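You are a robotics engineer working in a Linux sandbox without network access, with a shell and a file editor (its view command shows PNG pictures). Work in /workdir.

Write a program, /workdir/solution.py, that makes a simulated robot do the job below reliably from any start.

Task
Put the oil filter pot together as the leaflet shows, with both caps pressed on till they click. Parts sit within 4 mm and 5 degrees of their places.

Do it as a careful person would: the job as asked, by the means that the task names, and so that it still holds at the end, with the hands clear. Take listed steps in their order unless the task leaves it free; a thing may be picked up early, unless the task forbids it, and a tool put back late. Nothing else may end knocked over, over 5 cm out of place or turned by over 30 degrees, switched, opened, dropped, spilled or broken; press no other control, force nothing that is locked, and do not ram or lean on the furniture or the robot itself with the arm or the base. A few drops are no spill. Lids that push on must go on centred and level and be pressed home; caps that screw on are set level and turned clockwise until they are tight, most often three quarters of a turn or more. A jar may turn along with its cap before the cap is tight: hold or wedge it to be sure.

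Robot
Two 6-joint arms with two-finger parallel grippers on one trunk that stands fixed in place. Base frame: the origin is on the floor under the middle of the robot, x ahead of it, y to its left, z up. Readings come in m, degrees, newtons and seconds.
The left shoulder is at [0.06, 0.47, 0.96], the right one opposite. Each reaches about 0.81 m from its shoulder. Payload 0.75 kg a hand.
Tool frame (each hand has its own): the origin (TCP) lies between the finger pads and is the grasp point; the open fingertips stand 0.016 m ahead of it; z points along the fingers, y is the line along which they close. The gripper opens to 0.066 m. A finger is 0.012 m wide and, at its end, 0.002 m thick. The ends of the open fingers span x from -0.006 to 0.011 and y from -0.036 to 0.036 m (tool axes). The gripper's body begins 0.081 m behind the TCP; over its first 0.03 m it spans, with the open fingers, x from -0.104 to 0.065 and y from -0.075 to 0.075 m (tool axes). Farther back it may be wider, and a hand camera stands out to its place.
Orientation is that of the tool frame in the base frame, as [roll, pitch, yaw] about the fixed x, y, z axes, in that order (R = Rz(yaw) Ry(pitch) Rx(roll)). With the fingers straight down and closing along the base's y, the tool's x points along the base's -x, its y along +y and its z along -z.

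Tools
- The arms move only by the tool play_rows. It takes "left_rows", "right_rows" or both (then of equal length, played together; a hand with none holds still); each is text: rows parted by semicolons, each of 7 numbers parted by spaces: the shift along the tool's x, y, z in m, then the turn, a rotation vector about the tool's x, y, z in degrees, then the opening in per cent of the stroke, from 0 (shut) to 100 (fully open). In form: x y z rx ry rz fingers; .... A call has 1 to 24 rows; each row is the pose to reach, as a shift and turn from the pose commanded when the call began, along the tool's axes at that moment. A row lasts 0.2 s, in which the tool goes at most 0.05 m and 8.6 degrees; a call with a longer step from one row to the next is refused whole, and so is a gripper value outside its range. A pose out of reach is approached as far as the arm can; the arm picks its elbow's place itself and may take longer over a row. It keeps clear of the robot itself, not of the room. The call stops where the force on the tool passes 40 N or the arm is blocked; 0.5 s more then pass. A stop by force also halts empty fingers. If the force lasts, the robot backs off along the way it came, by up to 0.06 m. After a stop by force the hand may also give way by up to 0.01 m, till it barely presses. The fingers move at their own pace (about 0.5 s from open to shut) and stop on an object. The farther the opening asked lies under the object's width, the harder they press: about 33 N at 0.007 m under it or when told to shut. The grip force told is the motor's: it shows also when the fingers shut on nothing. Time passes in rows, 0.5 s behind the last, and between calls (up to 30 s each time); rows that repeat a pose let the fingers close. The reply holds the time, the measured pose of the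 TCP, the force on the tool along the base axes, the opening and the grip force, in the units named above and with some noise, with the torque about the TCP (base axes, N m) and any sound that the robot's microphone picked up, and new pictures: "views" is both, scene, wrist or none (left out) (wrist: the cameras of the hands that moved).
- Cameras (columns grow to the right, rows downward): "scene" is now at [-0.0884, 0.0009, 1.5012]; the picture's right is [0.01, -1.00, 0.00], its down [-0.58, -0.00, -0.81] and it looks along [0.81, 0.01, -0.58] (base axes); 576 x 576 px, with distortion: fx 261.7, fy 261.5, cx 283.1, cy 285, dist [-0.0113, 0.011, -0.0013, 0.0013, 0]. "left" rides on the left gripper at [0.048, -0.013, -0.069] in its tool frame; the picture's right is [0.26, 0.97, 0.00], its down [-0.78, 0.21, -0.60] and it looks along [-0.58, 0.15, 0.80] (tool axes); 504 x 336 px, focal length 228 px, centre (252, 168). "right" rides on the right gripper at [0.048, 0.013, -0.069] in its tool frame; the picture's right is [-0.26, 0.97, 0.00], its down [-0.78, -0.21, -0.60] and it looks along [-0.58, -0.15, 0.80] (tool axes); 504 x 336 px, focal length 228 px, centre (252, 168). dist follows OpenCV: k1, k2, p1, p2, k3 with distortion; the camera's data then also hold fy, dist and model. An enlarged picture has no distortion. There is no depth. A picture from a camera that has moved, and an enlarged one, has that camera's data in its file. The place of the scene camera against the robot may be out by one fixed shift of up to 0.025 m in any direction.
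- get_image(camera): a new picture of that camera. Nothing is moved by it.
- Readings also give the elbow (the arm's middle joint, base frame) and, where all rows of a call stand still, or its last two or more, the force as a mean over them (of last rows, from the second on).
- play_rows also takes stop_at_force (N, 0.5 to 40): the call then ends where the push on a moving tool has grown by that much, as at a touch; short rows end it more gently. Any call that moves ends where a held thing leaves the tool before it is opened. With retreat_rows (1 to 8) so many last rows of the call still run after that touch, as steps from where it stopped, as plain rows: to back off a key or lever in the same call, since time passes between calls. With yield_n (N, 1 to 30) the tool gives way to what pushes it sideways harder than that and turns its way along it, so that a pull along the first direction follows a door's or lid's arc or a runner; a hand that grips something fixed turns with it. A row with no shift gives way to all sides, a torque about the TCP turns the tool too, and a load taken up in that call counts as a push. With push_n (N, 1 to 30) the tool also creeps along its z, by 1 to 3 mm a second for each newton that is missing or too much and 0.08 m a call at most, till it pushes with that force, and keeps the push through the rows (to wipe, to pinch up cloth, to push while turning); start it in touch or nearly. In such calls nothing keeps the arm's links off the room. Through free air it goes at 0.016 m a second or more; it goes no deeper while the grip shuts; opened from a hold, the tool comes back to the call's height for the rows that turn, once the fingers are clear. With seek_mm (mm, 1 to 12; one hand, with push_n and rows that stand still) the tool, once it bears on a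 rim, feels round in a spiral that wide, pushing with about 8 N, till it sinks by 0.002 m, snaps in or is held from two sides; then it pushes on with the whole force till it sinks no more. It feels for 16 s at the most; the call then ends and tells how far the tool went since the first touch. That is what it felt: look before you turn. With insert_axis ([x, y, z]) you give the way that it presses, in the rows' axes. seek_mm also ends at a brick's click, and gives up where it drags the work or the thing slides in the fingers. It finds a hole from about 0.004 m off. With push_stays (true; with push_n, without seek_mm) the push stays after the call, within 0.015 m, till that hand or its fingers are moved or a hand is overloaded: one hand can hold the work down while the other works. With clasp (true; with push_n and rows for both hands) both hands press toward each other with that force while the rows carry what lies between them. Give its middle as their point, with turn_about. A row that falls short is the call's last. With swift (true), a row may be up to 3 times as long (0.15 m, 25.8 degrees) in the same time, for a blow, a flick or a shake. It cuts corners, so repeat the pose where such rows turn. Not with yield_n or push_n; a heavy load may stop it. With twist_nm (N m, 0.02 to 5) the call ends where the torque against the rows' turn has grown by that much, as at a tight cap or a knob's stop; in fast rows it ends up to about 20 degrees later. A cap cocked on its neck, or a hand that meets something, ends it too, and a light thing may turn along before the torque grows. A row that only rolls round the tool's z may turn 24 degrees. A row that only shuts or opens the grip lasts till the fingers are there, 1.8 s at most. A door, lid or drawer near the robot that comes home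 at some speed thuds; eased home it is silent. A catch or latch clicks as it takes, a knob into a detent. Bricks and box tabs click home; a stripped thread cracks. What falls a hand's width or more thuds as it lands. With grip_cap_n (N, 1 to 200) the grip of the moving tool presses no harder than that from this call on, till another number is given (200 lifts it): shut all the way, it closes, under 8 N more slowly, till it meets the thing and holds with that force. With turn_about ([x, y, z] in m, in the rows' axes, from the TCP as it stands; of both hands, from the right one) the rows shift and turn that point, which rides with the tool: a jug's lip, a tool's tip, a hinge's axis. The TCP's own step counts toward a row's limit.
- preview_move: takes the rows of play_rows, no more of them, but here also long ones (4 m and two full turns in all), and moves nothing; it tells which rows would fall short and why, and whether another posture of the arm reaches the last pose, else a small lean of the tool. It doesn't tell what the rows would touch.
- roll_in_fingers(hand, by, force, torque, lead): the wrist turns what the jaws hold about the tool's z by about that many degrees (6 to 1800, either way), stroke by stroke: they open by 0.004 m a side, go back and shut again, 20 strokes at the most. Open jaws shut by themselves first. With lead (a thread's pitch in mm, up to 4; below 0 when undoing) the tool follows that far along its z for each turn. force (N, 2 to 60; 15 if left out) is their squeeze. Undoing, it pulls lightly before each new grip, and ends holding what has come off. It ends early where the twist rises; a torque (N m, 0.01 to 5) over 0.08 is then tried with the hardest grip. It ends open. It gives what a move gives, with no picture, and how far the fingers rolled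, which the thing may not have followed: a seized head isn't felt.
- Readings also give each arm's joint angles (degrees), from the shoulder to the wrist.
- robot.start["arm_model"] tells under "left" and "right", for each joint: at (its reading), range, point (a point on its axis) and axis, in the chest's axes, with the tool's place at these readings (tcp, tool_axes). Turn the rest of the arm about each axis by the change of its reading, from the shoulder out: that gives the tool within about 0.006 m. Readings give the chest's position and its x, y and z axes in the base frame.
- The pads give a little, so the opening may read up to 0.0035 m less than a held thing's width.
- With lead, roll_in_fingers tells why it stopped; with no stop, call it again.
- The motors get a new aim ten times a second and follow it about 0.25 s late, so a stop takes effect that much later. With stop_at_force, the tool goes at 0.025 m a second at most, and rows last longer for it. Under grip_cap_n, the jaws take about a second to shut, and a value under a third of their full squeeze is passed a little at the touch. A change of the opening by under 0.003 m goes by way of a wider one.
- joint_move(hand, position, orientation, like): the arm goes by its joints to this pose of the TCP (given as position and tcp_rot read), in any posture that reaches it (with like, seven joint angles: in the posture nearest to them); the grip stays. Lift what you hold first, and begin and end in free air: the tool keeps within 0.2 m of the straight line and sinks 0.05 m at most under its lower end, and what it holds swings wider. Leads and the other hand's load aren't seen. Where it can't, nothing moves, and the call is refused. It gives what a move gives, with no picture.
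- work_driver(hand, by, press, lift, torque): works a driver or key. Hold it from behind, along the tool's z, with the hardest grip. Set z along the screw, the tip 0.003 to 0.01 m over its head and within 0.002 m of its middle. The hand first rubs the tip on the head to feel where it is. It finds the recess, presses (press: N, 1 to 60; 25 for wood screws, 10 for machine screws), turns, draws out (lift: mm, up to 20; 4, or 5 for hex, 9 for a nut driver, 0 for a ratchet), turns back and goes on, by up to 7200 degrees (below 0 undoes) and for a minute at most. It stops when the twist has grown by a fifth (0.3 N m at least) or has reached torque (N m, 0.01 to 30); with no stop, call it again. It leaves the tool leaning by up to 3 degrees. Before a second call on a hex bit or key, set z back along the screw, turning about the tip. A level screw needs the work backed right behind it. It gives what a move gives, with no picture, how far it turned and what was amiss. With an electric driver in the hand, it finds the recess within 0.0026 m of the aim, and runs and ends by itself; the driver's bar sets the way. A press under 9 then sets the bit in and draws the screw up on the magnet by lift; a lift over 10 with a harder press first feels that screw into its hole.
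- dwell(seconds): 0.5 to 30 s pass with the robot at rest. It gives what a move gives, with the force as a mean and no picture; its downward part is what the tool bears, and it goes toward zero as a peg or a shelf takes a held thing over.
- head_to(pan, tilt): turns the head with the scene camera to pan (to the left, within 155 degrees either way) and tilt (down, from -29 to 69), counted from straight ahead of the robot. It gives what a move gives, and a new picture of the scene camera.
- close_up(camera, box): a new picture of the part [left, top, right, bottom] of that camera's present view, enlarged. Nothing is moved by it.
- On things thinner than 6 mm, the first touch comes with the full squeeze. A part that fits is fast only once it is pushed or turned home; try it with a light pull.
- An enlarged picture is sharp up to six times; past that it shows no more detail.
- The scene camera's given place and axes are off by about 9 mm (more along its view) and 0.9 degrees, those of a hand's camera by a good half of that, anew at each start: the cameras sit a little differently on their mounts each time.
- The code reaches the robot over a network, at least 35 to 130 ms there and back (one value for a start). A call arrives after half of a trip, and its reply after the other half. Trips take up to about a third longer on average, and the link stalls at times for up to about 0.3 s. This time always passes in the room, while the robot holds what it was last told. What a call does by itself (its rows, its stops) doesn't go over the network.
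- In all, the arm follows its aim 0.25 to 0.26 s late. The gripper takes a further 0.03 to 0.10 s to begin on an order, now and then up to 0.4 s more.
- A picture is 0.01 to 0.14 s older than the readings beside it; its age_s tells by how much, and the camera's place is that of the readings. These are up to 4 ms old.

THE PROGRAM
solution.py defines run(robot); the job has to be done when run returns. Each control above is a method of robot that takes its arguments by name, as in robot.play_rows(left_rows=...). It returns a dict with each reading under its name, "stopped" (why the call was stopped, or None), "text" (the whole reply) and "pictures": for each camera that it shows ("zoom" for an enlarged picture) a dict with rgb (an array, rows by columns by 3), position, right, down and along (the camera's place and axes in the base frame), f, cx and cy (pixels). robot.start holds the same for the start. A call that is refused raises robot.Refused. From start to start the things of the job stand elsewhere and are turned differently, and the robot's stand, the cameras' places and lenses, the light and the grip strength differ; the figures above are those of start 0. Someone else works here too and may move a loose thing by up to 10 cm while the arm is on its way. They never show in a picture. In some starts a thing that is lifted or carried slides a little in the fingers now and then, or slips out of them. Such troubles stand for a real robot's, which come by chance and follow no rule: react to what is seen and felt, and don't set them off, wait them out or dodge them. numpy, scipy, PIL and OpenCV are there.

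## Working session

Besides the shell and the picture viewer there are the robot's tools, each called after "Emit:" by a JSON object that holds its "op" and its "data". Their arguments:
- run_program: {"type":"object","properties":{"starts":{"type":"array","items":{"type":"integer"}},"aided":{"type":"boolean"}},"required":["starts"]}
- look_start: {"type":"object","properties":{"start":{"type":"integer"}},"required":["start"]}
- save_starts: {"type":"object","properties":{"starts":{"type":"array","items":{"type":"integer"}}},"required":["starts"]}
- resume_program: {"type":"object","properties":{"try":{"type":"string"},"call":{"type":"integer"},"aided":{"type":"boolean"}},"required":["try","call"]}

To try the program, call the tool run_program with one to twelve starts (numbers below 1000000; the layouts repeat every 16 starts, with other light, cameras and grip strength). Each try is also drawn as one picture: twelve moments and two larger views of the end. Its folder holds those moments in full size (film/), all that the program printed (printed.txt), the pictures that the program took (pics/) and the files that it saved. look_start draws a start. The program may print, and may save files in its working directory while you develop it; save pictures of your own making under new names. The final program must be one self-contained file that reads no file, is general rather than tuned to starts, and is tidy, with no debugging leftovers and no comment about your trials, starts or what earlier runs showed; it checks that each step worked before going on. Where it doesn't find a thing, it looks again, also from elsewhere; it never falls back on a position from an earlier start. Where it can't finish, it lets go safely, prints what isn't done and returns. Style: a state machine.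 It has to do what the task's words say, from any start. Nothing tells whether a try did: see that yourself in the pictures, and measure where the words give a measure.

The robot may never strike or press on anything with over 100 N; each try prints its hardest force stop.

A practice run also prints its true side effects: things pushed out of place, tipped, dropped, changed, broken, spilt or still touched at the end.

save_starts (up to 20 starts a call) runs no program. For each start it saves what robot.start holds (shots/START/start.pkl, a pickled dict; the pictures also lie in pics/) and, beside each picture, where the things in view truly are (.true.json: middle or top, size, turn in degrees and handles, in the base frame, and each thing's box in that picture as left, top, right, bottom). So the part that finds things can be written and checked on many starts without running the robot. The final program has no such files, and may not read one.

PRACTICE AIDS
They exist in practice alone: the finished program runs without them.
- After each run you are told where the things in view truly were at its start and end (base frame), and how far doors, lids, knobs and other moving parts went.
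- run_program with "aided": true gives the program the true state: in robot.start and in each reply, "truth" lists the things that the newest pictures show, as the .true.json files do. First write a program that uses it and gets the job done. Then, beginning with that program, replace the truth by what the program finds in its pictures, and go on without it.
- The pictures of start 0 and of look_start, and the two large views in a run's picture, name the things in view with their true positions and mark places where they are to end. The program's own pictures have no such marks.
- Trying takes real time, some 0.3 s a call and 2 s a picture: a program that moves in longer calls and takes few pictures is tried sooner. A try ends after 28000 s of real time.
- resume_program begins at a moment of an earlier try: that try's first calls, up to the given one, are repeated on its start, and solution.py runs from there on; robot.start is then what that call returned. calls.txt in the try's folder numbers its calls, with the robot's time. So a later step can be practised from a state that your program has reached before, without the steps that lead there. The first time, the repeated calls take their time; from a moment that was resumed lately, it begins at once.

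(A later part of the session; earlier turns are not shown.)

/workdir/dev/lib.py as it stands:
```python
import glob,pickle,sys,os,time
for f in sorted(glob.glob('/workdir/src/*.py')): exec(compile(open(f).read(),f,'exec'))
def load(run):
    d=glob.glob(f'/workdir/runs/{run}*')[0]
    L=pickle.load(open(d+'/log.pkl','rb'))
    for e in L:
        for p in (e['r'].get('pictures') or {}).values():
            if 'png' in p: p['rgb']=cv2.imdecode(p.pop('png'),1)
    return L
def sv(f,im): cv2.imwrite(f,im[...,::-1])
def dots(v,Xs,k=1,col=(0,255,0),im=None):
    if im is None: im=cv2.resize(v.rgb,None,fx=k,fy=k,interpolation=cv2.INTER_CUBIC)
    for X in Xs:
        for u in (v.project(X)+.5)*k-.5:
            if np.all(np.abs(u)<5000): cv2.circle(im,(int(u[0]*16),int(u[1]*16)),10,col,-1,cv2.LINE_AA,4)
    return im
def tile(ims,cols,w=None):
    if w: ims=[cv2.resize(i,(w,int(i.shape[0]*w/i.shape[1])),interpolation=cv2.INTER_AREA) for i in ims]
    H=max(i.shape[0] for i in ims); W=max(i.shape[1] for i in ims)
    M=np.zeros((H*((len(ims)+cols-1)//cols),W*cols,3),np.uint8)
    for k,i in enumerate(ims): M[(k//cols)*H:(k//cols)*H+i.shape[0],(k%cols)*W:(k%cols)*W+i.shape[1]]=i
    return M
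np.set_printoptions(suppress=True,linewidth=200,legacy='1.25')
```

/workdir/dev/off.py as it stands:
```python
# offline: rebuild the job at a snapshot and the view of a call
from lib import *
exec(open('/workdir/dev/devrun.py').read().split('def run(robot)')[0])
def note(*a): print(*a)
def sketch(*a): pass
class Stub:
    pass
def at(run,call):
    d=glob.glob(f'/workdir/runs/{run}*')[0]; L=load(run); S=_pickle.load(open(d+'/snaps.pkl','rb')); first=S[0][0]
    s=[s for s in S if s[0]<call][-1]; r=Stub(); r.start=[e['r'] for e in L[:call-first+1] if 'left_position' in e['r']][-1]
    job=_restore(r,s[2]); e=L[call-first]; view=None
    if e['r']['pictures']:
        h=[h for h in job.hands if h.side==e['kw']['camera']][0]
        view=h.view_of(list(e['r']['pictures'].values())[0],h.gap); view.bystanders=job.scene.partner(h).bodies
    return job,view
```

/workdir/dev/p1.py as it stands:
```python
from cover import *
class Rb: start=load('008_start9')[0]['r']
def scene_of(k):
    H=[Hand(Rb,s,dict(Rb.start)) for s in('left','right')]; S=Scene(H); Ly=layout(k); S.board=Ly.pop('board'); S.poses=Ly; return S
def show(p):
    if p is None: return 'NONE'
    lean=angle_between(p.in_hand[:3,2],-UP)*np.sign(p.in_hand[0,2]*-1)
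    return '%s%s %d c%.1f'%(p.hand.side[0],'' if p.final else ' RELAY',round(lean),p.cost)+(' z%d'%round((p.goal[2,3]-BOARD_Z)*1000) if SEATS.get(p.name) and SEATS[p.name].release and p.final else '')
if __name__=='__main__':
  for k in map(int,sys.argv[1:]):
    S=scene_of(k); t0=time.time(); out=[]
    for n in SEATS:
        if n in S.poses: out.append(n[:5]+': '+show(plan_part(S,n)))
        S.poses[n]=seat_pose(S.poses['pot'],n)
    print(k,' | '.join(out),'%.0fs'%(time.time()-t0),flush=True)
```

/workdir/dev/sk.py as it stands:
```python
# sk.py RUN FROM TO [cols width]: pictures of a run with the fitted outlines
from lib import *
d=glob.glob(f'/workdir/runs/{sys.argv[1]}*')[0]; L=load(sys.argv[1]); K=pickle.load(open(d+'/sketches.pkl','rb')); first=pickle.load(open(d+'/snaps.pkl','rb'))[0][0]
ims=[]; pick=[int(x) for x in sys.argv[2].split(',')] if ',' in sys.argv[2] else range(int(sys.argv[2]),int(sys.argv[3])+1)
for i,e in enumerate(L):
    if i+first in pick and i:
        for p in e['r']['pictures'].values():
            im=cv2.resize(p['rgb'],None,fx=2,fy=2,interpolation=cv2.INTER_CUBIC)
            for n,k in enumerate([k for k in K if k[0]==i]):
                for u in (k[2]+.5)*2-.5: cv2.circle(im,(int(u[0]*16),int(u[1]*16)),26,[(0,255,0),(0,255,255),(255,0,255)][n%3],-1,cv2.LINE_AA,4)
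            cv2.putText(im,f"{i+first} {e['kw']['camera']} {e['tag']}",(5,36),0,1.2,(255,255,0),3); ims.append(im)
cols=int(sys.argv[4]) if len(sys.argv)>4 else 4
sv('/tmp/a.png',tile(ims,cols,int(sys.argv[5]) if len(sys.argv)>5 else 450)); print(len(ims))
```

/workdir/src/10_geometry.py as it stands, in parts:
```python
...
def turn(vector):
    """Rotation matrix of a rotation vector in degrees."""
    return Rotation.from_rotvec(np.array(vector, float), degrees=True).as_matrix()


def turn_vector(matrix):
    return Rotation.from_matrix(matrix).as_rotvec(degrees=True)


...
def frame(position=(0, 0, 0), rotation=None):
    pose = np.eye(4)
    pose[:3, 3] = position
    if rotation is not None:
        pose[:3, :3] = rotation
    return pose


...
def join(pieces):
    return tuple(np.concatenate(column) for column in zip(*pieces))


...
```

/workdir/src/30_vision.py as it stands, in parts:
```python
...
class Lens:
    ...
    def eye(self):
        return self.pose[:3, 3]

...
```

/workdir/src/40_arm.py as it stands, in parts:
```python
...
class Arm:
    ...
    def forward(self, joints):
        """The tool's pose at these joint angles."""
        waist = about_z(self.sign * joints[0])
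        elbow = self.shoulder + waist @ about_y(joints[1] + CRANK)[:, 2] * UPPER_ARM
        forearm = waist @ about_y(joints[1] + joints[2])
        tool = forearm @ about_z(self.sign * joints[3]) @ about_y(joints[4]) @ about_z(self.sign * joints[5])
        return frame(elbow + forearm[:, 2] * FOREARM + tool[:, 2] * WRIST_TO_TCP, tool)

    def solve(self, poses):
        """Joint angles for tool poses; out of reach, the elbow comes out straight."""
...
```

View /tmp/a.png

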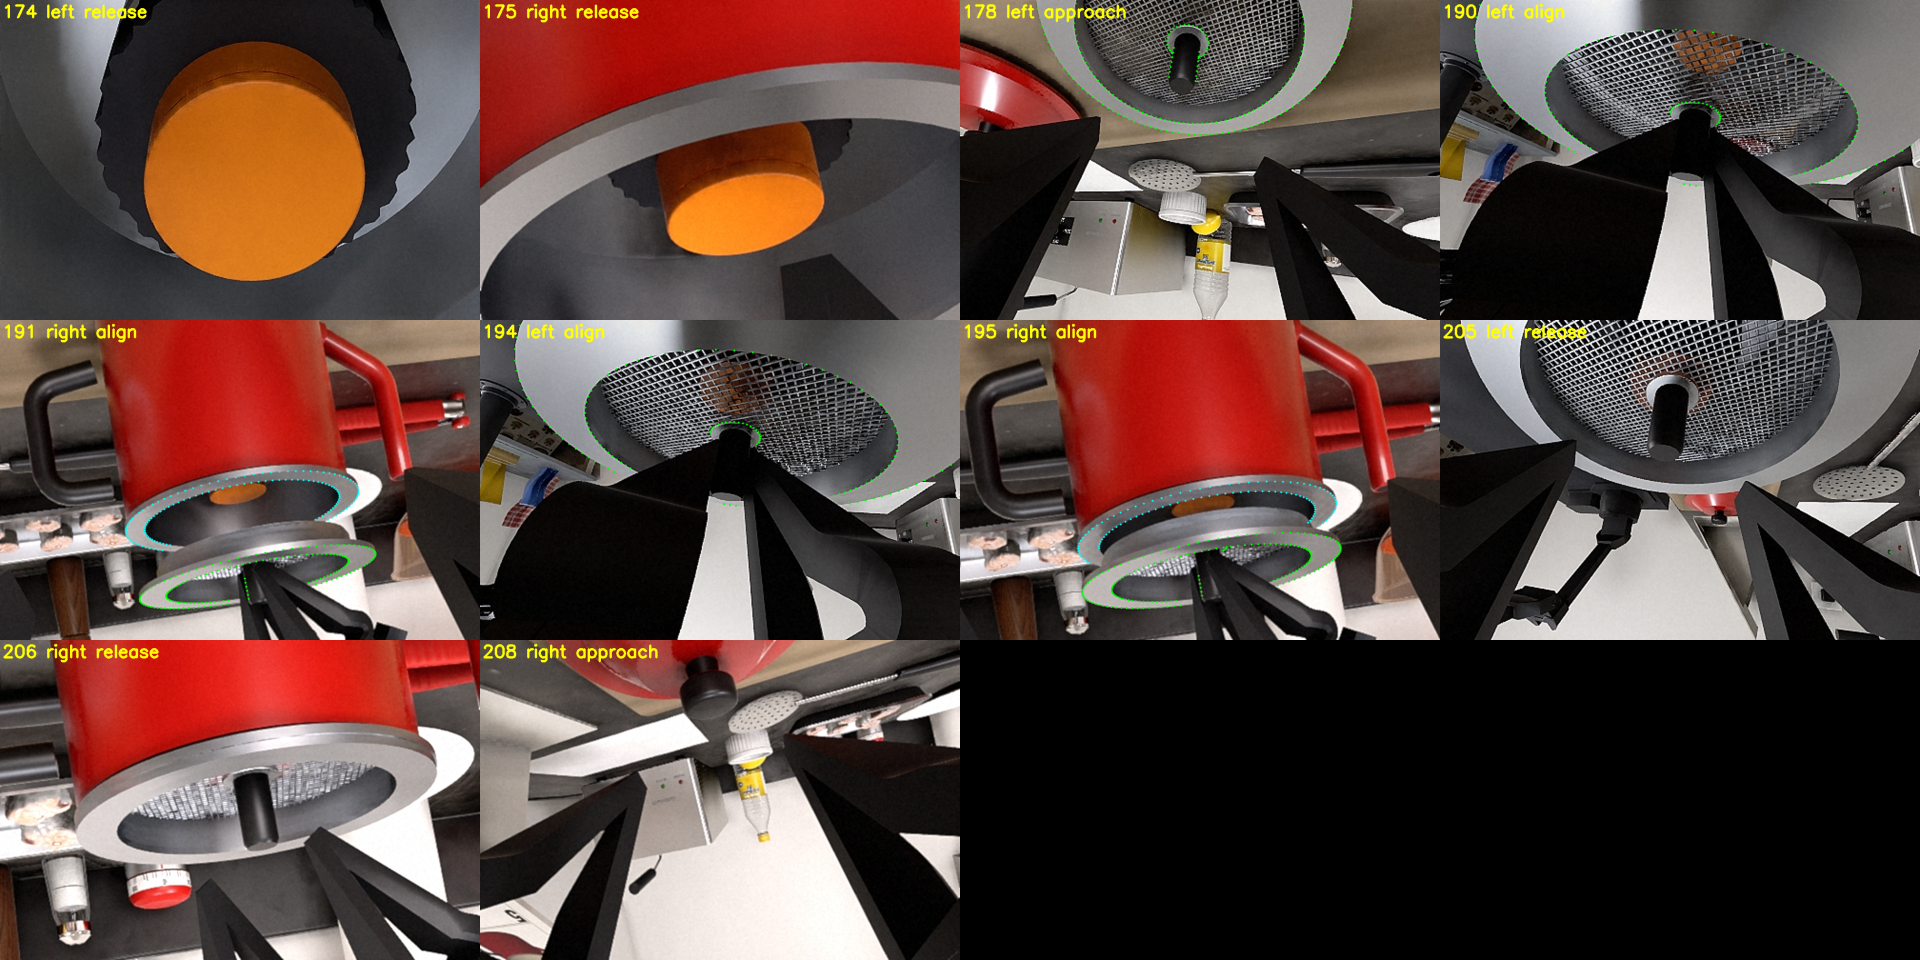

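```bash
cd /workdir/dev && cat > c5.py <<'E'
from off import *
import json
run,a,b=sys.argv[1],int(sys.argv[2]),int(sys.argv[3]); L=load(run); first=pickle.load(open(glob.glob(f'/workdir/runs/{run}*')[0]+'/snaps.pkl','rb'))[0][0]
job,_=at(run,a+1); h=job.hands[len(sys.argv)>4]; prev=None
def jac(q):
    P=h.forward(q); J=[]
    for k in range(6):
        Q=h.forward(q+np.eye(6)[k]*.01); J.append(np.r_[(Q-P)[:3,3],np.radians(turn_vector(Q[:3,:3]@P[:3,:3].T))]/np.radians(.01))
    return np.array(J).T
f=lambda v:' '.join('%5.2f'%x for x in v)
for c in range(a-3,b):
    e=L[c-first]; r=e['r']
    if 'left_position' not in r: continue
    h.reply.clear(); h.reply.update(r); q=h.joints; P=h.reading
    if prev is not None and h.side+'_rows' in e['kw']:
        row=np.array(e['kw'][h.side+'_rows'].split(';')[-1].split(),float)
        cmd=prev[1]@frame(row[:3],turn(row[3:6])); dq=h.solve(cmd)-prev[0]
        tau=-jac(q).T@np.r_[h.force,r[h.side+'_ft_torque']]
        print(c,'cmd',f(dq[:5]),'| got',f((q-prev[0])[:5]),'| tau',f(tau[:5]),'| dp',((P-prev[1])[:3,3]*1000).round(1))
    prev=q,P
print(q.round())
E
python3 c5.py 016 190 204; python3 c5.py 016 157 170;  python3 c5.py 016 180 187; python3 - <<'E'
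from lib import *
for run,first in(('015',98),('016',154),('014',50),('013',0)):
    print(run,[(i+first,e['r']['heard']) for i,e in enumerate(load(run)) if 'heard' in e['r']])
E
```

```text
188 cmd -32.84 -14.36 -0.69 50.98 42.42 | got -33.98 -15.80  0.88 52.50 41.70 | tau  1.04  0.30  1.31  0.01  1.22 | dp [ 26.8 225.4 123.1]
189 cmd  0.56  1.75  7.43 -1.38 -6.47 | got  0.69  0.51  7.54 -1.59 -6.65 | tau  0.37  0.70  0.64 -0.09  0.15 | dp [  7.2  -9.2 -43.4]
192 cmd  0.21  1.06  0.18 -0.63 -0.42 | got  0.04  1.37  0.20 -0.30 -0.23 | tau -0.54 -0.69 -1.21  0.05 -0.80 | dp [  3.   -1.4 -13. ]
193 cmd  0.16 -1.94  1.50 -0.42 -1.21 | got  0.40 -0.10  0.62 -0.60 -0.91 | tau  0.73 -0.40  1.51 -0.01  1.71 | dp [-0.1 -2.1 -3.2]
196 cmd -0.00  0.00 -0.00 -0.04  0.83 | got -0.01 -0.32  0.59  0.01  0.22 | tau  0.17 -0.05  1.20 -0.20  1.32 | dp [-2.2  1.6 -0.3]
197 cmd -0.00  0.00 -0.00 -0.07 -0.48 | got  0.04 -0.01 -0.14 -0.30  0.14 | tau -0.05 -0.98 -1.06  0.26 -0.39 | dp [0.2 0.6 0.3]
198 cmd  0.00 -0.00  0.00  0.09 -0.18 | got -0.03 -0.09 -0.12 -0.01  0.03 | tau  0.28 -0.62  0.04  0.13  0.36 | dp [0.2 0.2 1.3]
199 cmd -0.00  0.00 -0.00  0.47 -0.17 | got -0.00 -0.06  0.08  0.60 -0.21 | tau  0.20 -0.91 -0.03  0.18  0.50 | dp [-0.8 -1.7  1.1]
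200 cmd -0.00  0.00 -0.00 -0.63 -0.06 | got  0.00  0.11 -0.25 -0.69 -0.27 | tau  0.73 -0.62  0.62  0.12  0.96 | dp [ 2.7  0.6 -0.7]
201 cmd  0.12 -1.21  7.07 -0.27 -4.90 | got -0.02 -1.38  6.47 -0.10 -4.83 | tau  1.16  2.11  2.77 -0.24  1.16 | dp [ -1.6   0.6 -21.7]
202 cmd  0.00  0.00  0.00  0.00  0.00 | got  0.05 -0.08  0.10 -0.10  0.12 | tau -0.38 -0.51 -0.26 -0.11  0.12 | dp [-0.8  0.4  0. ]
203 cmd -0.01  2.60 -8.94  0.67  6.24 | got  0.02  2.38 -9.14  0.59  6.46 | tau -0.51 -0.66 -1.77  0.26 -1.37 | dp [ 2.7 -2.6 27.6]
[ 34.  28.  51.  28. 100. -85.]
155 cmd  0.00  0.00  0.00  0.00  0.00 | got -0.10 -0.75  1.33  0.20 -1.18 | tau -0.50  4.49  4.04 -0.06  1.25 | dp [-0.2  0.5 -0.4]
156 cmd  0.00  0.00  0.00  0.00  0.00 | got -0.11 -0.88  1.67  0.10 -1.60 | tau  0.14  6.53  5.34  0.13  1.28 | dp [ 0.3  0.6 -1.1]
157 cmd  0.00  0.00  0.00  0.00  0.00 | got -0.04 -1.00  1.70  0.10 -1.70 | tau  0.23  8.58  6.35  0.15  1.02 | dp [-0.1  0.2 -0.2]
158 cmd  0.00  0.00  0.00  0.00  0.00 | got -0.04 -0.87  1.48  0.10 -1.51 | tau -0.03 10.94  7.78  0.06  1.04 | dp [-0.1  0.1 -0.2]
159 cmd  0.00  0.00  0.00  0.00  0.00 | got -0.01 -0.57  1.02  0.00 -1.06 | tau -0.42 13.87  9.44 -0.03  0.96 | dp [ 0.   0.1 -0.4]
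160 cmd  0.00  0.00  0.00  0.00  0.00 | got -0.05 -0.69  2.18  0.20 -2.19 | tau -0.39 16.65 11.24 -0.14  0.90 | dp [ 0.  -0.3 -5.4]
161 cmd  0.00  0.00  0.00  0.00  0.00 | got -0.05  0.02 -0.03  0.10  0.01 | tau -0.11 16.34 11.12 -0.07  0.96 | dp [0.1 0.  0. ]
162 cmd  0.00  0.00  0.00  0.00  0.00 | got -0.25 -0.11  0.27  0.30 -0.36 | tau -0.32 15.82 10.52 -0.51  0.62 | dp [ 1.   0.6 -0.5]
163 cmd  0.00  2.54 -8.23  0.01  6.83 | got  0.06  3.72 -6.08 -0.09  6.26 | tau -0.44  5.48  2.80 -0.41 -0.49 | dp [ 0.5 -0.8 -0.6]
164 cmd  0.00  0.00  0.00  0.00  0.00 | got  0.09 -0.02  0.02 -0.20  0.00 | tau -0.56  6.00  3.34 -0.27 -0.23 | dp [-0.1  0.   0.1]
165 cmd  0.06 -4.38 -0.07  0.28 -1.23 | got -0.08 -1.74  0.73 -0.20 -1.09 | tau -0.21 -0.84 -0.02 -0.08  0.52 | dp [ 0.5  1.5 11.4]
166 cmd  0.33 -1.49  1.35  0.48 -1.09 | got  0.06 -1.59  0.62  0.40 -0.63 | tau  0.52  0.02  1.34  0.24  1.23 | dp [-2.8  0.1 10.5]
167 cmd  0.06 -0.21  2.19  0.06 -2.20 | got  0.13 -0.39  2.54  0.10 -2.44 | tau -0.11  0.55  2.29  0.03  1.76 | dp [-0.4 -1.7 -9.8]
168 cmd  0.00  0.00  0.00  0.00  0.00 | got -0.22 -1.51  4.61  0.00 -4.50 | tau -0.01  3.59  3.63  0.07  1.20 | dp [  1.2   1.5 -11. ]
169 cmd  0.00  0.00  0.00  0.00  0.00 | got  0.00  0.08 -0.14  0.00  0.16 | tau -0.68  2.94  3.10 -0.22  1.09 | dp [0. 0. 0.]
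[ 46.  23.  63.  -2.  87. -37.]
179 cmd -0.21  0.88  0.93  1.26 -1.83 | got -0.25  0.55  1.48  1.14 -2.06 | tau -0.79  1.37  1.14  0.02  0.49 | dp [ -0.5  -3.2 -14.5]
180 cmd -0.22  1.92  0.05 -0.67 -1.96 | got -0.12  2.04  0.19 -0.40 -1.93 | tau -0.61  0.72  0.20 -0.14 -0.14 | dp [  3.6  -5.1 -20.7]
181 cmd -0.40  2.20 -1.08 -0.13 -2.02 | got -0.48  2.28 -0.71 -0.29 -1.68 | tau  0.42 -0.55 -1.67 -0.09 -1.50 | dp [  7.4  -4.2 -18.1]
182 cmd  0.07 -0.06  1.35  0.05 -0.87 | got -0.02  0.04  0.29  0.03 -0.74 | tau -0.27  0.72  0.53  0.01  0.16 | dp [ 0.2 -1.4 -1.3]
183 cmd  0.09 -0.09  0.45  0.02 -0.12 | got -0.02  0.27  0.03  0.01 -0.10 | tau -0.18  1.09  0.81  0.08  0.25 | dp [ 0.2 -0.1 -3.1]
184 cmd  0.31 -1.75  0.43 -0.01 -0.02 | got  0.09 -0.15  1.03 -0.09 -0.63 | tau -0.47  0.26  2.10  0.15  1.93 | dp [-1.6  0.5 -4.3]
185 cmd  0.00  0.00  0.00  0.00  0.00 | got  0.01 -0.02 -0.06  0.06  0.14 | tau -0.54  0.09  1.16 -0.00  1.20 | dp [-0.3  0.1  0.3]
186 cmd  0.69 -4.89 -2.54  0.90  6.89 | got  0.85 -4.50 -2.39  1.10  7.30 | tau -0.56 -1.43 -0.17 -0.21  0.62 | dp [-13.8  11.3  54.7]
[ 67.  41.  45. -22.  65.  27.]
015 [(161, 'snap'), (266, 'thud, thud')]
016 [(156, 'snap'), (165, 'pop')]
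014 []
013 []
```

```bash
cd /workdir
cd dev && time python3 p1.py 0 2 3 4 6 9 10 12 13 15; python3 sk.py 013 37,38,49,50 0 2 900
```

```text
0 bowl: NONE | suppo: NONE | felt : NONE | cartr: NONE | clamp: NONE | strai: r 40 c3.5 | lid: r 45 c4.5 | spout: l 30 c3.4 5s
2 bowl: l 15 c1.6 | suppo: l 10 c3.3 z86 | felt : l 10 c3.3 z86 | cartr: l 10 c2.8 z88 | clamp: NONE | strai: l 40 c5.1 | lid: r 50 c5.4 | spout: l 0 c0.9 5s
3 bowl: l 20 c1.4 | suppo: l 15 c3.9 z90 | felt : l 15 c3.6 z90 | cartr: l 15 c3.3 z88 | clamp: l 15 c2.4 | strai: l 40 c3.5 | lid: r RELAY 5 c3.3 | spout: l -10 c1.5 4s
4 bowl: l 30 c4.8 | suppo: l 25 c4.5 z98 | felt : l 25 c4.4 z98 | cartr: l 25 c4.2 z96 | strai: l 40 c5.1 | lid: r 55 c7.2 | spout: l -25 c2.5 4s
6 bowl: l 20 c1.4 | suppo: l -15 c4.1 z96 | felt : l 15 c3.6 z90 | cartr: l 15 c3.3 z88 | clamp: l 20 c2.6 | strai: l 40 c4.0 | lid: r RELAY 10 c3.3 | spout: l 0 c0.9 4s
9 bowl: l 10 c0.4 | suppo: l 5 c3.3 z84 | felt : NONE | cartr: l -20 c4.2 z96 | clamp: l 5 c2.0 | strai: l 35 c2.8 | lid: r 55 c7.9 | spout: l 0 c1.2 6s
10 bowl: l 30 c5.5 | suppo: l 25 c4.7 z98 | felt : l 25 c4.4 z98 | cartr: l 25 c4.2 z96 | clamp: l 25 c2.9 | strai: r RELAY 15 c5.4 | lid: r RELAY 10 c4.7 | spout: NONE 6s
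12 bowl: l 10 c1.7 | suppo: l 20 c4.1 z96 | felt : l -5 c3.1 z86 | cartr: l 10 c2.7 z88 | clamp: l -5 c2.1 | strai: r 45 c4.3 | lid: r 50 c5.4 | spout: l 30 c2.9 5s
13 bowl: l 20 c2.9 | suppo: l 20 c4.2 z96 | felt : l 20 c3.9 z96 | cartr: l 20 c3.8 z90 | clamp: NONE | strai: l 55 c8.5 | lid: NONE | spout: NONE 3s
15 bowl: l 20 c1.4 | suppo: l 15 c3.9 z90 | felt : l 15 c3.6 z90 | cartr: l 15 c3.3 z88 | strai: l 40 c3.5 | lid: r RELAY 5 c3.3 | spout: l -25 c2.7 4s
4
real	0m48.729s
user	0m48.463s
sys	0m0.277s
```

View /tmp/a.png

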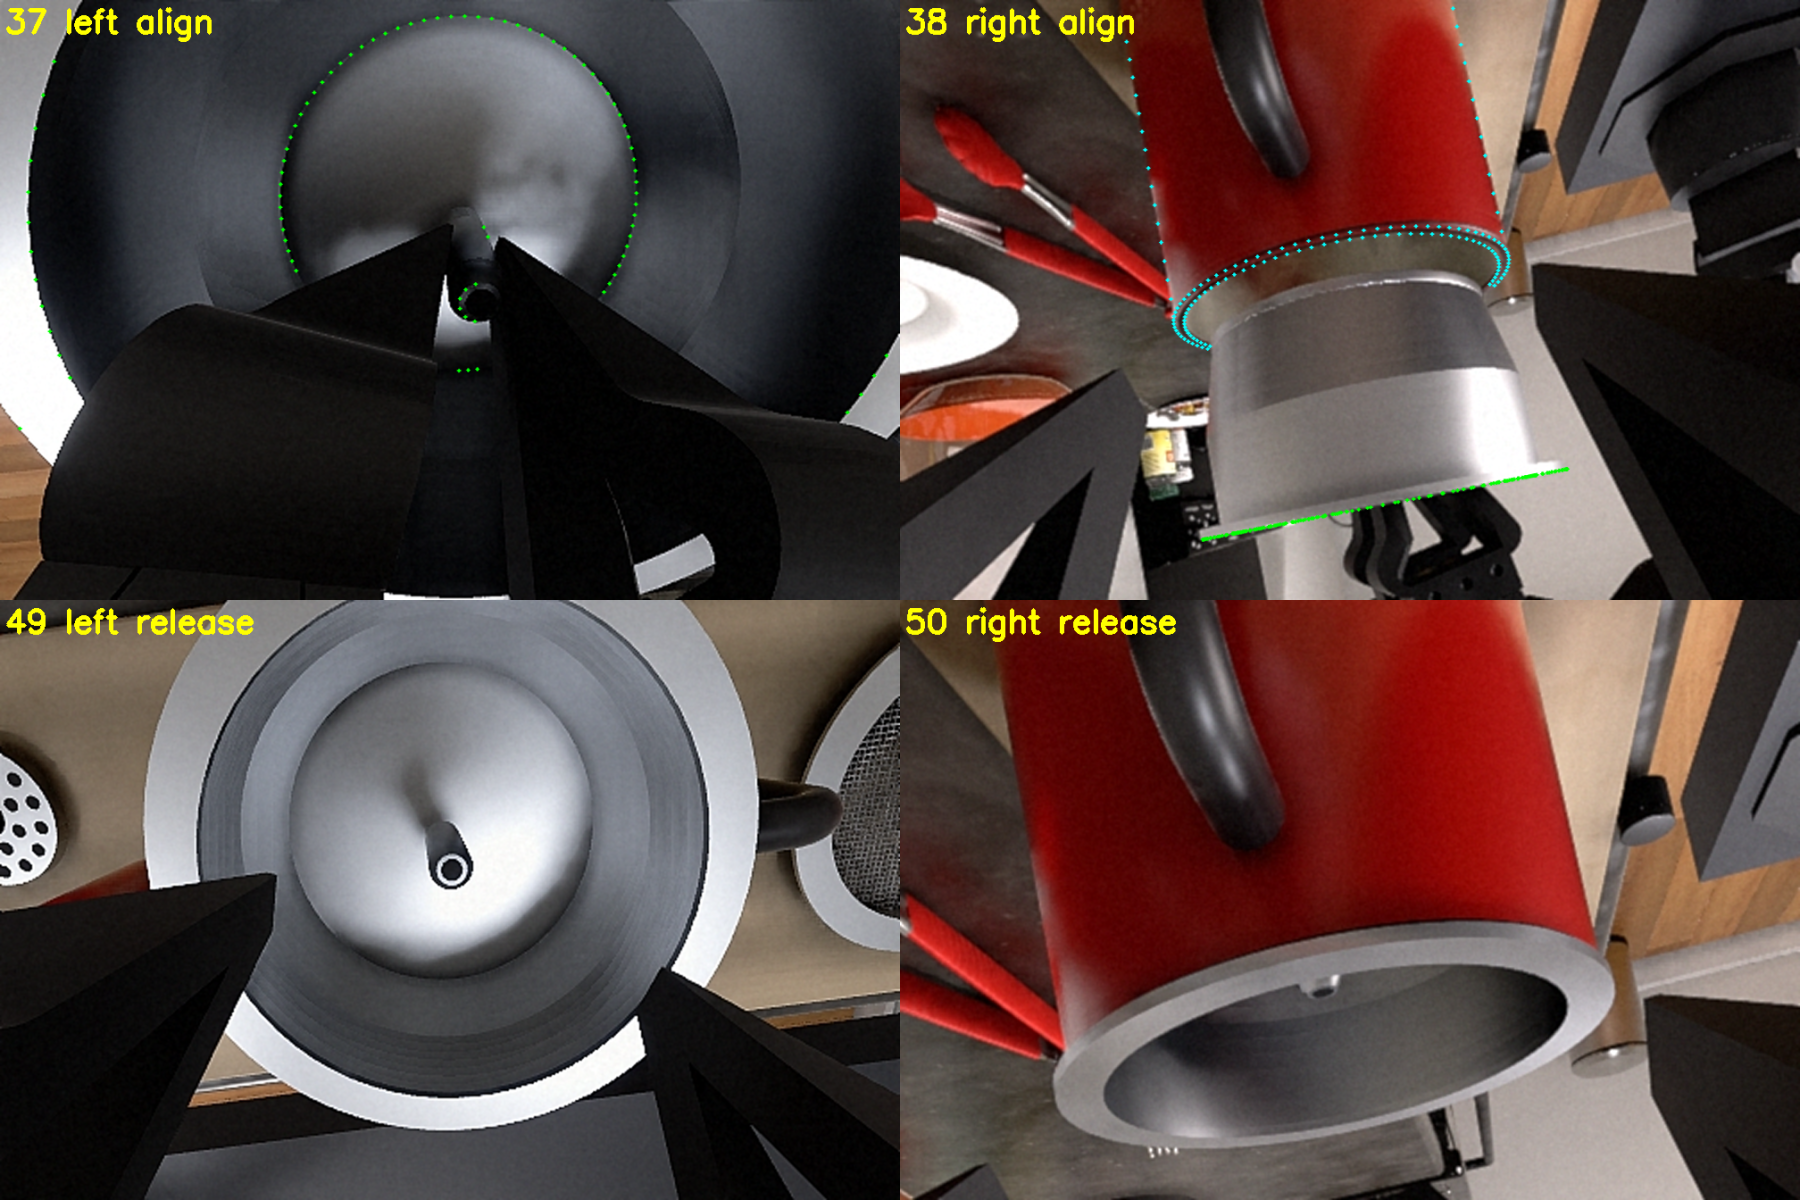

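```bash
cd /workdir && wc -l src/*.py dev/*.py dev/*.sh && cat src/10_geometry.py src/20_shapes.py
```

```text
   138 src/10_geometry.py
   186 src/20_shapes.py
   192 src/30_vision.py
   169 src/40_arm.py
    58 src/45_hand.py
   173 src/50_finding.py
   194 src/55_scene.py
    95 src/60_routes.py
   170 src/70_plans.py
   283 src/80_job.py
    90 dev/base.py
    13 dev/c1.py
    28 dev/c2.py
    15 dev/c3.py
    14 dev/c4.py
    21 dev/c5.py
     7 dev/c6.py
    54 dev/cover.py
    59 dev/devrun.py
    25 dev/e1.py
    12 dev/e2.py
    15 dev/e3.py
    58 dev/e4.py
    34 dev/e5.py
    17 dev/e6.py
    12 dev/f1.py
    16 dev/f2.py
     8 dev/f3.py
    41 dev/f4.py
    13 dev/fg.py
    34 dev/fg2.py
    11 dev/g1.py
    46 dev/g2.py
    21 dev/g3.py
    32 dev/g4.py
    21 dev/geo.py
    21 dev/geo2.py
    39 dev/geo3.py
    23 dev/lib.py
    17 dev/m1.py
    16 dev/m2.py
    16 dev/m3.py
    12 dev/m4.py
    12 dev/m5.py
    17 dev/m6.py
    15 dev/off.py
    15 dev/p1.py
     3 dev/s1.py
    45 dev/s2.py
    29 dev/s3.py
     9 dev/s4.py
    12 dev/s5.py
    13 dev/sk.py
     7 dev/t.py
    19 dev/top.py
    44 dev/vis0.py
    11 dev/mk.sh
  2770 total
from dataclasses import dataclass
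from functools import lru_cache
from itertools import product

import cv2
import numpy as np
from scipy.optimize import least_squares
from scipy.spatial.transform import Rotation

MM = 0.001
UP = np.array([0.0, 0.0, 1.0])
COUNTER_Z, BOARD_Z = 0.914, 0.926


# ---------------------------------------------------------------- geometry

def unit(v):
    return v / np.linalg.norm(v, axis=-1, keepdims=True)


def turn(vector):
    """Rotation matrix of a rotation vector in degrees."""
    return Rotation.from_rotvec(np.array(vector, float), degrees=True).as_matrix()


def turn_vector(matrix):
    return Rotation.from_matrix(matrix).as_rotvec(degrees=True)


def about_z(angle):
    c, s = np.cos(np.radians(angle)), np.sin(np.radians(angle))
    return np.array([[c, -s, 0], [s, c, 0], [0, 0, 1]])


def about_y(angle):
    c, s = np.cos(np.radians(angle)), np.sin(np.radians(angle))
    return np.array([[c, 0, s], [0, 1, 0], [-s, 0, c]])


def turn_onto(a, b):
    """The smallest rotation that takes direction a to direction b."""
    axis = np.cross(a, b)
    sine = np.linalg.norm(axis)
    return turn(axis / sine * np.degrees(np.arctan2(sine, a @ b))) if sine > 1e-9 else np.eye(3)


def angle_between(a, b):
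    return np.degrees(np.arctan2(np.linalg.norm(np.cross(a, b)), a @ b))


def bearing(v):
    return np.degrees(np.arctan2(v[1], v[0]))


def heading(angle):
    return about_z(angle)[:, 0]


def wrap(angle):
    return (angle + 180) % 360 - 180


def frame(position=(0, 0, 0), rotation=None):
    pose = np.eye(4)
    pose[:3, 3] = position
    if rotation is not None:
        pose[:3, :3] = rotation
    return pose


def inverse(pose):
    return frame(-pose[:3, :3].T @ pose[:3, 3], pose[:3, :3].T)


def apply(pose, points):
    return np.asarray(points) @ pose[:3, :3].T + pose[:3, 3]


def apply_each(poses, points):
    return points @ poses[:, :3, :3].transpose(0, 2, 1) + poses[:, None, :3, 3]


def shifted(poses, shift):
    poses = np.array(poses)
    poses[..., :3, 3] += shift
    return poses


def raised(pose, height):
    return shifted(pose, UP * height)


def blend(a, b, share):
    """The pose that lies the given share of the way from a to b."""
    rotation = turn(share * turn_vector(b[:3, :3] @ a[:3, :3].T)) @ a[:3, :3]
    return frame(a[:3, 3] + share * (b[:3, 3] - a[:3, 3]), rotation)


def separation(a, b):
    """Distance and angle between two poses."""
    return np.linalg.norm(a[:3, 3] - b[:3, 3]), np.linalg.norm(turn_vector(a[:3, :3] @ b[:3, :3].T))


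def span(limit, step):
    count = int(round(limit / step))
    return np.arange(-count, count + 1) * step


def lattice(*axes):
    return np.stack(np.meshgrid(*axes, indexing='ij'), -1).reshape(-1, len(axes))


def sample_line(a, b, count):
    """Points along a line, with its direction at each."""
    a, b = np.asarray(a, float), np.asarray(b, float)
    return a + (np.arange(count)[:, None] + 0.5) / count * (b - a), np.tile(unit(b - a), (count, 1))


def join(pieces):
    return tuple(np.concatenate(column) for column in zip(*pieces))


def circle(radius, height, count):
    angles = np.linspace(0, 2 * np.pi, count, endpoint=False)
    return np.column_stack([radius * np.cos(angles), radius * np.sin(angles), np.full(count, height)])


def box_distance(points, box):
    """At least how far points lie outside a box, which is given by its bounds along each axis."""
    return np.maximum.reduce([np.abs(points[..., k] - (a + b) / 2) - (b - a) / 2 for k, (a, b) in enumerate(box)])


def level_distance(a, b):
    return np.linalg.norm(a[:2, 3] - b[:2, 3])


def tilt_of(pose):
    return angle_between(pose[:3, 2], UP)


# ---------------------------------------------------------------- shapes of the parts and of the hands

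class Body:
    """A solid that lies within a ball round its middle. Points are given in its own frame."""

    middle, ball = np.zeros(3), 0.0

    def distance(self, points):
        raise NotImplementedError

    def blocks(self, points, eyes, slack, step=1.2 * MM):
        """Which points the body hides from an eye, or each from its own."""
        lengths = np.linalg.norm(eyes - points, axis=1)
        rays, to_middle = (eyes - points) / lengths[:, None], self.middle - points
        nearest = (to_middle * rays).sum(1)
        near = ((to_middle ** 2).sum(1) - nearest ** 2 < self.ball ** 2) & (nearest > -self.ball)
        steps = np.clip(nearest[near, None] + span(self.ball, step), 0, lengths[near, None])
        blocked = np.zeros(len(points), bool)
        blocked[near] = (self.distance(points[near, None] + steps[..., None] * rays[near, None]) < slack).any(1)
        return blocked


class Shape(Body):
    """A turned body, given in mm from the middle of its foot.

    profile is its section as (radius, height), rims are its circular edges, walls its upright cylinder faces as
    (radius, bottom, top), tubes what sticks out of it in its x-z plane as (from, to, radius), and ripple
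    the depth of the flutes round it.
    """

    CELL, BORDER = 0.5 * MM, 0.06

    def __init__(self, profile, rims, walls=(), tubes=(), ripple=0):
        profile, self.ripple = np.array(profile) * MM, ripple * MM
        self.radius, self.height = profile.max(0)
        self.foot_radius = profile[profile[:, 1] == 0, 0].max()
        self.rims = np.array(rims) * MM
        self.tubes = [(np.array(a) * MM, np.array(b) * MM, r * MM) for a, b, r in tubes]
        self.sides = [(UP * low * MM, UP * high * MM, r * MM) for r, low, high in walls] + self.tubes
        self.extent = max([self.radius] + [np.hypot(*b[:2]) + r for _, b, r in self.tubes])
        self.middle, self.ball = UP * self.height / 2, np.hypot(self.extent, self.height / 2)
        self.skin = np.vstack([circle(r, z, int(r / 0.002) + 6) for r, z in profile if r > 0.7 * self.radius]
                              + [sample_line(a, b, 6)[0] for a, b, _ in self.tubes])
        cells = (np.array([self.height + 2 * self.BORDER, self.radius + self.BORDER]) / self.CELL).astype(int)
        solid = np.zeros(cells, np.uint8)
        cv2.fillPoly(solid, [np.rint((profile + [0, self.BORDER]) / self.CELL).astype(np.int32)], 1)
        outside, inside = (cv2.distanceTransform(m, cv2.DIST_L2, 5) for m in (1 - solid, solid))
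        self.depths = (outside - np.maximum(inside - 1, 0)) * self.CELL

    def distance(self, points):
        """Signed distance from the surface, true up to BORDER."""
        rows, columns = self.depths.shape
        row = np.clip(np.rint((points[..., 2] + self.BORDER) / self.CELL), 0, rows - 1).astype(int)
        column = np.clip(np.rint(np.hypot(points[..., 0], points[..., 1]) / self.CELL), 0, columns - 1).astype(int)
        distance = self.depths[row, column]
        if self.tubes:
            near = (np.abs(points[..., 1]) < self.BORDER) & (np.abs(points[..., 0]) < self.extent + self.BORDER)
            x, y, z = points[near].T
            for (x0, _, z0), (x1, _, z1), radius in self.tubes:
                share = np.clip(((x - x0) * (x1 - x0) + (z - z0) * (z1 - z0)) / ((x1 - x0) ** 2 + (z1 - z0) ** 2), 0, 1)
                away = np.sqrt((x - x0 - share * (x1 - x0)) ** 2 + y * y + (z - z0 - share * (z1 - z0)) ** 2)
                distance[near] = np.minimum(distance[near], away - radius)
        return distance

    def edges(self, eye, spacing):
        """Points on the rims and on the outlines of the round faces as seen from an eye, with their directions."""
        pieces = []
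        for radius, height in self.rims:
            angles = np.linspace(0, 2 * np.pi, int(np.clip(2 * np.pi * radius / spacing, 12, 100)), endpoint=False)
            c, s = np.cos(angles), np.sin(angles)
            pieces.append((np.column_stack([radius * c, radius * s, height + 0 * c]), np.column_stack([-s, c, 0 * c])))
        points, tangents = join(pieces + side_lines(self.sides, eye, spacing))
        free = ~self.blocks(points, eye, -0.4 * MM)
        return points[free], tangents[free]


def side_lines(cylinders, eye, spacing):
    """Points and directions along the straight outlines of cylinders, as seen from an eye."""
    pieces = [(np.zeros((0, 3)), np.zeros((0, 3)))]
    for a, b, radius in cylinders:
        axis = unit(b - a)
        toward = eye - a - (eye - a) @ axis * axis
        cosine = radius / np.linalg.norm(toward)
        count = int(min(np.linalg.norm(np.cross(b - a, unit(eye - a))) / spacing, 15))
        for side in (1, -1) if cosine < 0.9 and count else ():
            out = radius * (cosine * unit(toward) + side * np.sqrt(1 - cosine ** 2) * np.cross(axis, unit(toward)))
            pieces.append(sample_line(a + out, b + out, count))
    return pieces


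def ring(height, ripple=0):
    radius = 27 - ripple / 2
    return Shape([(7.5, 0), (27, 0), (27, height), (7.5, height)], [(radius, height), (radius, 0), (7.5, height)],
                 [(radius, 0, height)], ripple=ripple)


def cap(radius, height):
    return Shape([(0, 0), (radius, 0), (radius, height), (0, height)], [(radius - 0.2, height - 0.2), (radius, 0)],
                 [(radius, 0, height)])


SPOUT_OUT, SPOUT_TOP = 105.5, 117
POT_BODY = ([(0, 0), (62, 0), (65.5, 3), (65.5, 124.5), (62.2, 124.5), (62.2, 3), (0, 3)],
            [(62.2, 124.5), (66, 124), (65, 2.5)], [(65.5, 6, 118)])
SHAPES = {
    'pot': Shape(*POT_BODY, [((66, 0, 22), (SPOUT_OUT, 0, 55), 7), ((SPOUT_OUT, 0, 55), (SPOUT_OUT, 0, SPOUT_TOP - 6), 7),
                             ((-66, 0, 30), (-104, 0, 35), 6.6), ((-108.5, 0, 40), (-108.5, 0, 93), 6.6),
                             ((-66, 0, 101), (-102, 0, 101), 6.6)]),
    'bowl': Shape([(0, 0), (53, 0), (60.5, 34), (60.5, 69), (69, 69), (69, 72), (58.1, 72), (58.1, 34), (51, 4), (6, 4),
                   (6, 46), (4, 52.3), (0, 52.3)], [(69, 72), (58.1, 72), (51, 4), (4, 52.3)], [(6, 8, 42)]),
    'support disc': ring(9),
    'felt ring': ring(10),
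    'cartridge': ring(18, 0.85),
    'clamp cap': cap(17, 14),
    'strainer': Shape([(0, 0), (53, 0), (56.5, 13.5), (69, 13.5), (69, 16.5), (53.8, 16.5), (51, 2), (6.7, 2), (6.7, 30),
                       (0, 30)], [(69, 16.5), (53.8, 16.5), (10.9, 2)], [(6.7, 5, 27)]),
    'lid': Shape([(0, 0), (52, 0), (52, 7.1), (69, 7.1), (69, 10.2), (53.8, 10.2), (32.7, 28.5), (8, 28.5), (8, 38),
                  (14.7, 38), (14.7, 51), (0, 51)], [(69, 10.2), (53.8, 10.2), (14.3, 49.5)], [(14.7, 39, 49)]),
    'spout cap': cap(11.5, 18),
    'spout': Shape([(0, 0), (7, 0), (7, SPOUT_TOP - 3), (5.75, SPOUT_TOP), (0, SPOUT_TOP)],
                   [(5.75, SPOUT_TOP), (4.52, SPOUT_TOP)], [(6.9, 85, SPOUT_TOP - 4)], ripple=0.2),
}
# The shapes without what depends on their turn.
BODIES = {**SHAPES, 'pot': Shape(*POT_BODY)}

# A finger's sections in the tool frame: z, least and most x, and how far its two faces lie outside the opening.
FINGER = np.array([(16, -2, 8, 0, 2.5), (-20, -14, 15.5, 3, 16), (-36, -19, 19, 4, 24), (-46, -25, 27, 6, 27),
                   (-56, -28, 26, 7, 27), (-81, -20, 12, 8, 28)]) * MM
# The boxes of the hand's body: rail, camera, housing and wrist.
HAND_BOXES = np.array([[(-30, 35), (-75, 75), (-112, -81)], [(36, 65), (-27, 27), (-88, -58)],
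                       [(-104, -45), (-25, 25), (-145, -81)], [(-40, 40), (-40, 40), (-230, -112)]]) * MM
FOREARM_SHAPE = cap(42, 300)
PINCH_X, TIP_Z = 2.8 * MM, 16 * MM


class HandShape(Body):
    """A hand with its fingers some way apart. skin holds points on its surface, and padding their margins."""

    middle, ball = np.array([0, 0, -0.1]), 0.145

    def __init__(self, gap):
        self.gap = gap
        depths = np.arange(TIP_Z, FINGER[-1, 0], -0.005)
        x0, x1, t0, t1 = self.section(depths)
        fingers = np.vstack([np.column_stack([x, side * (gap / 2 + t), depths]) for side in (1, -1)
                             for x, t in ((x0, t0), (x0, t1), (x1, t0), (x1, t1), ((x0 + x1) / 2, t1))])
        grids = [lattice(*[np.linspace(a, b, int((b - a) / 0.018) + 2) for a, b in box]) for box in HAND_BOXES]
        body = np.vstack([grid[box_distance(grid, box) > -1e-6] for grid, box in zip(grids, HAND_BOXES)])
        self.skin, self.padding = np.vstack([fingers, body]), np.r_[np.zeros(len(fingers)), np.full(len(body), 4 * MM)]

    @staticmethod
    def section(depths):
        return [np.interp(-depths, -FINGER[:, 0], column) for column in FINGER.T[1:]]

    def distance(self, points):
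        x, out, z = points[..., 0], np.abs(points[..., 1]) - self.gap / 2, points[..., 2]
        x0, x1, t0, t1 = self.section(z)
        fingers = np.maximum.reduce([x0 - x, x - x1, t0 - out, out - t1, z - TIP_Z, FINGER[-1, 0] - z])
        return np.minimum.reduce([fingers] + [box_distance(points, box) for box in HAND_BOXES])


@lru_cache(maxsize=None)
def hand_shape(millimetres):
    return HandShape(millimetres * MM)


def finger_pieces(gap):
    """The fingers as convex bodies, each given by its corners."""
    pieces = []
    for side in (1, -1):
        sections = [lattice((x0, x1), side * (gap / 2 + np.array([t0, t1])), [z]) for z, x0, x1, t0, t1 in FINGER]
        pieces += [np.vstack(pair) for pair in zip(sections, sections[1:])]
    return pieces


def finger_outline(gap):
    """The straight edges by which the hand's camera sees the fingertips."""
    pieces = []
    for side in (1, -1):
        near, far, inner, corner, outer = np.array(
            [(7.7, 0, 16), (-2, 0, 16), (-14.8, 3.6, -20), (7.7, 2.3, 16), (15.3, 17.6, -20)]) * MM + [0, gap / 2, 0]
        flip = np.array([1, side, 1])
        pieces += [sample_line(a * flip, b * flip, n) for a, b, n in ((near, far, 8), (far, inner, 20), (corner, outer, 20))]
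    return join(pieces)
```

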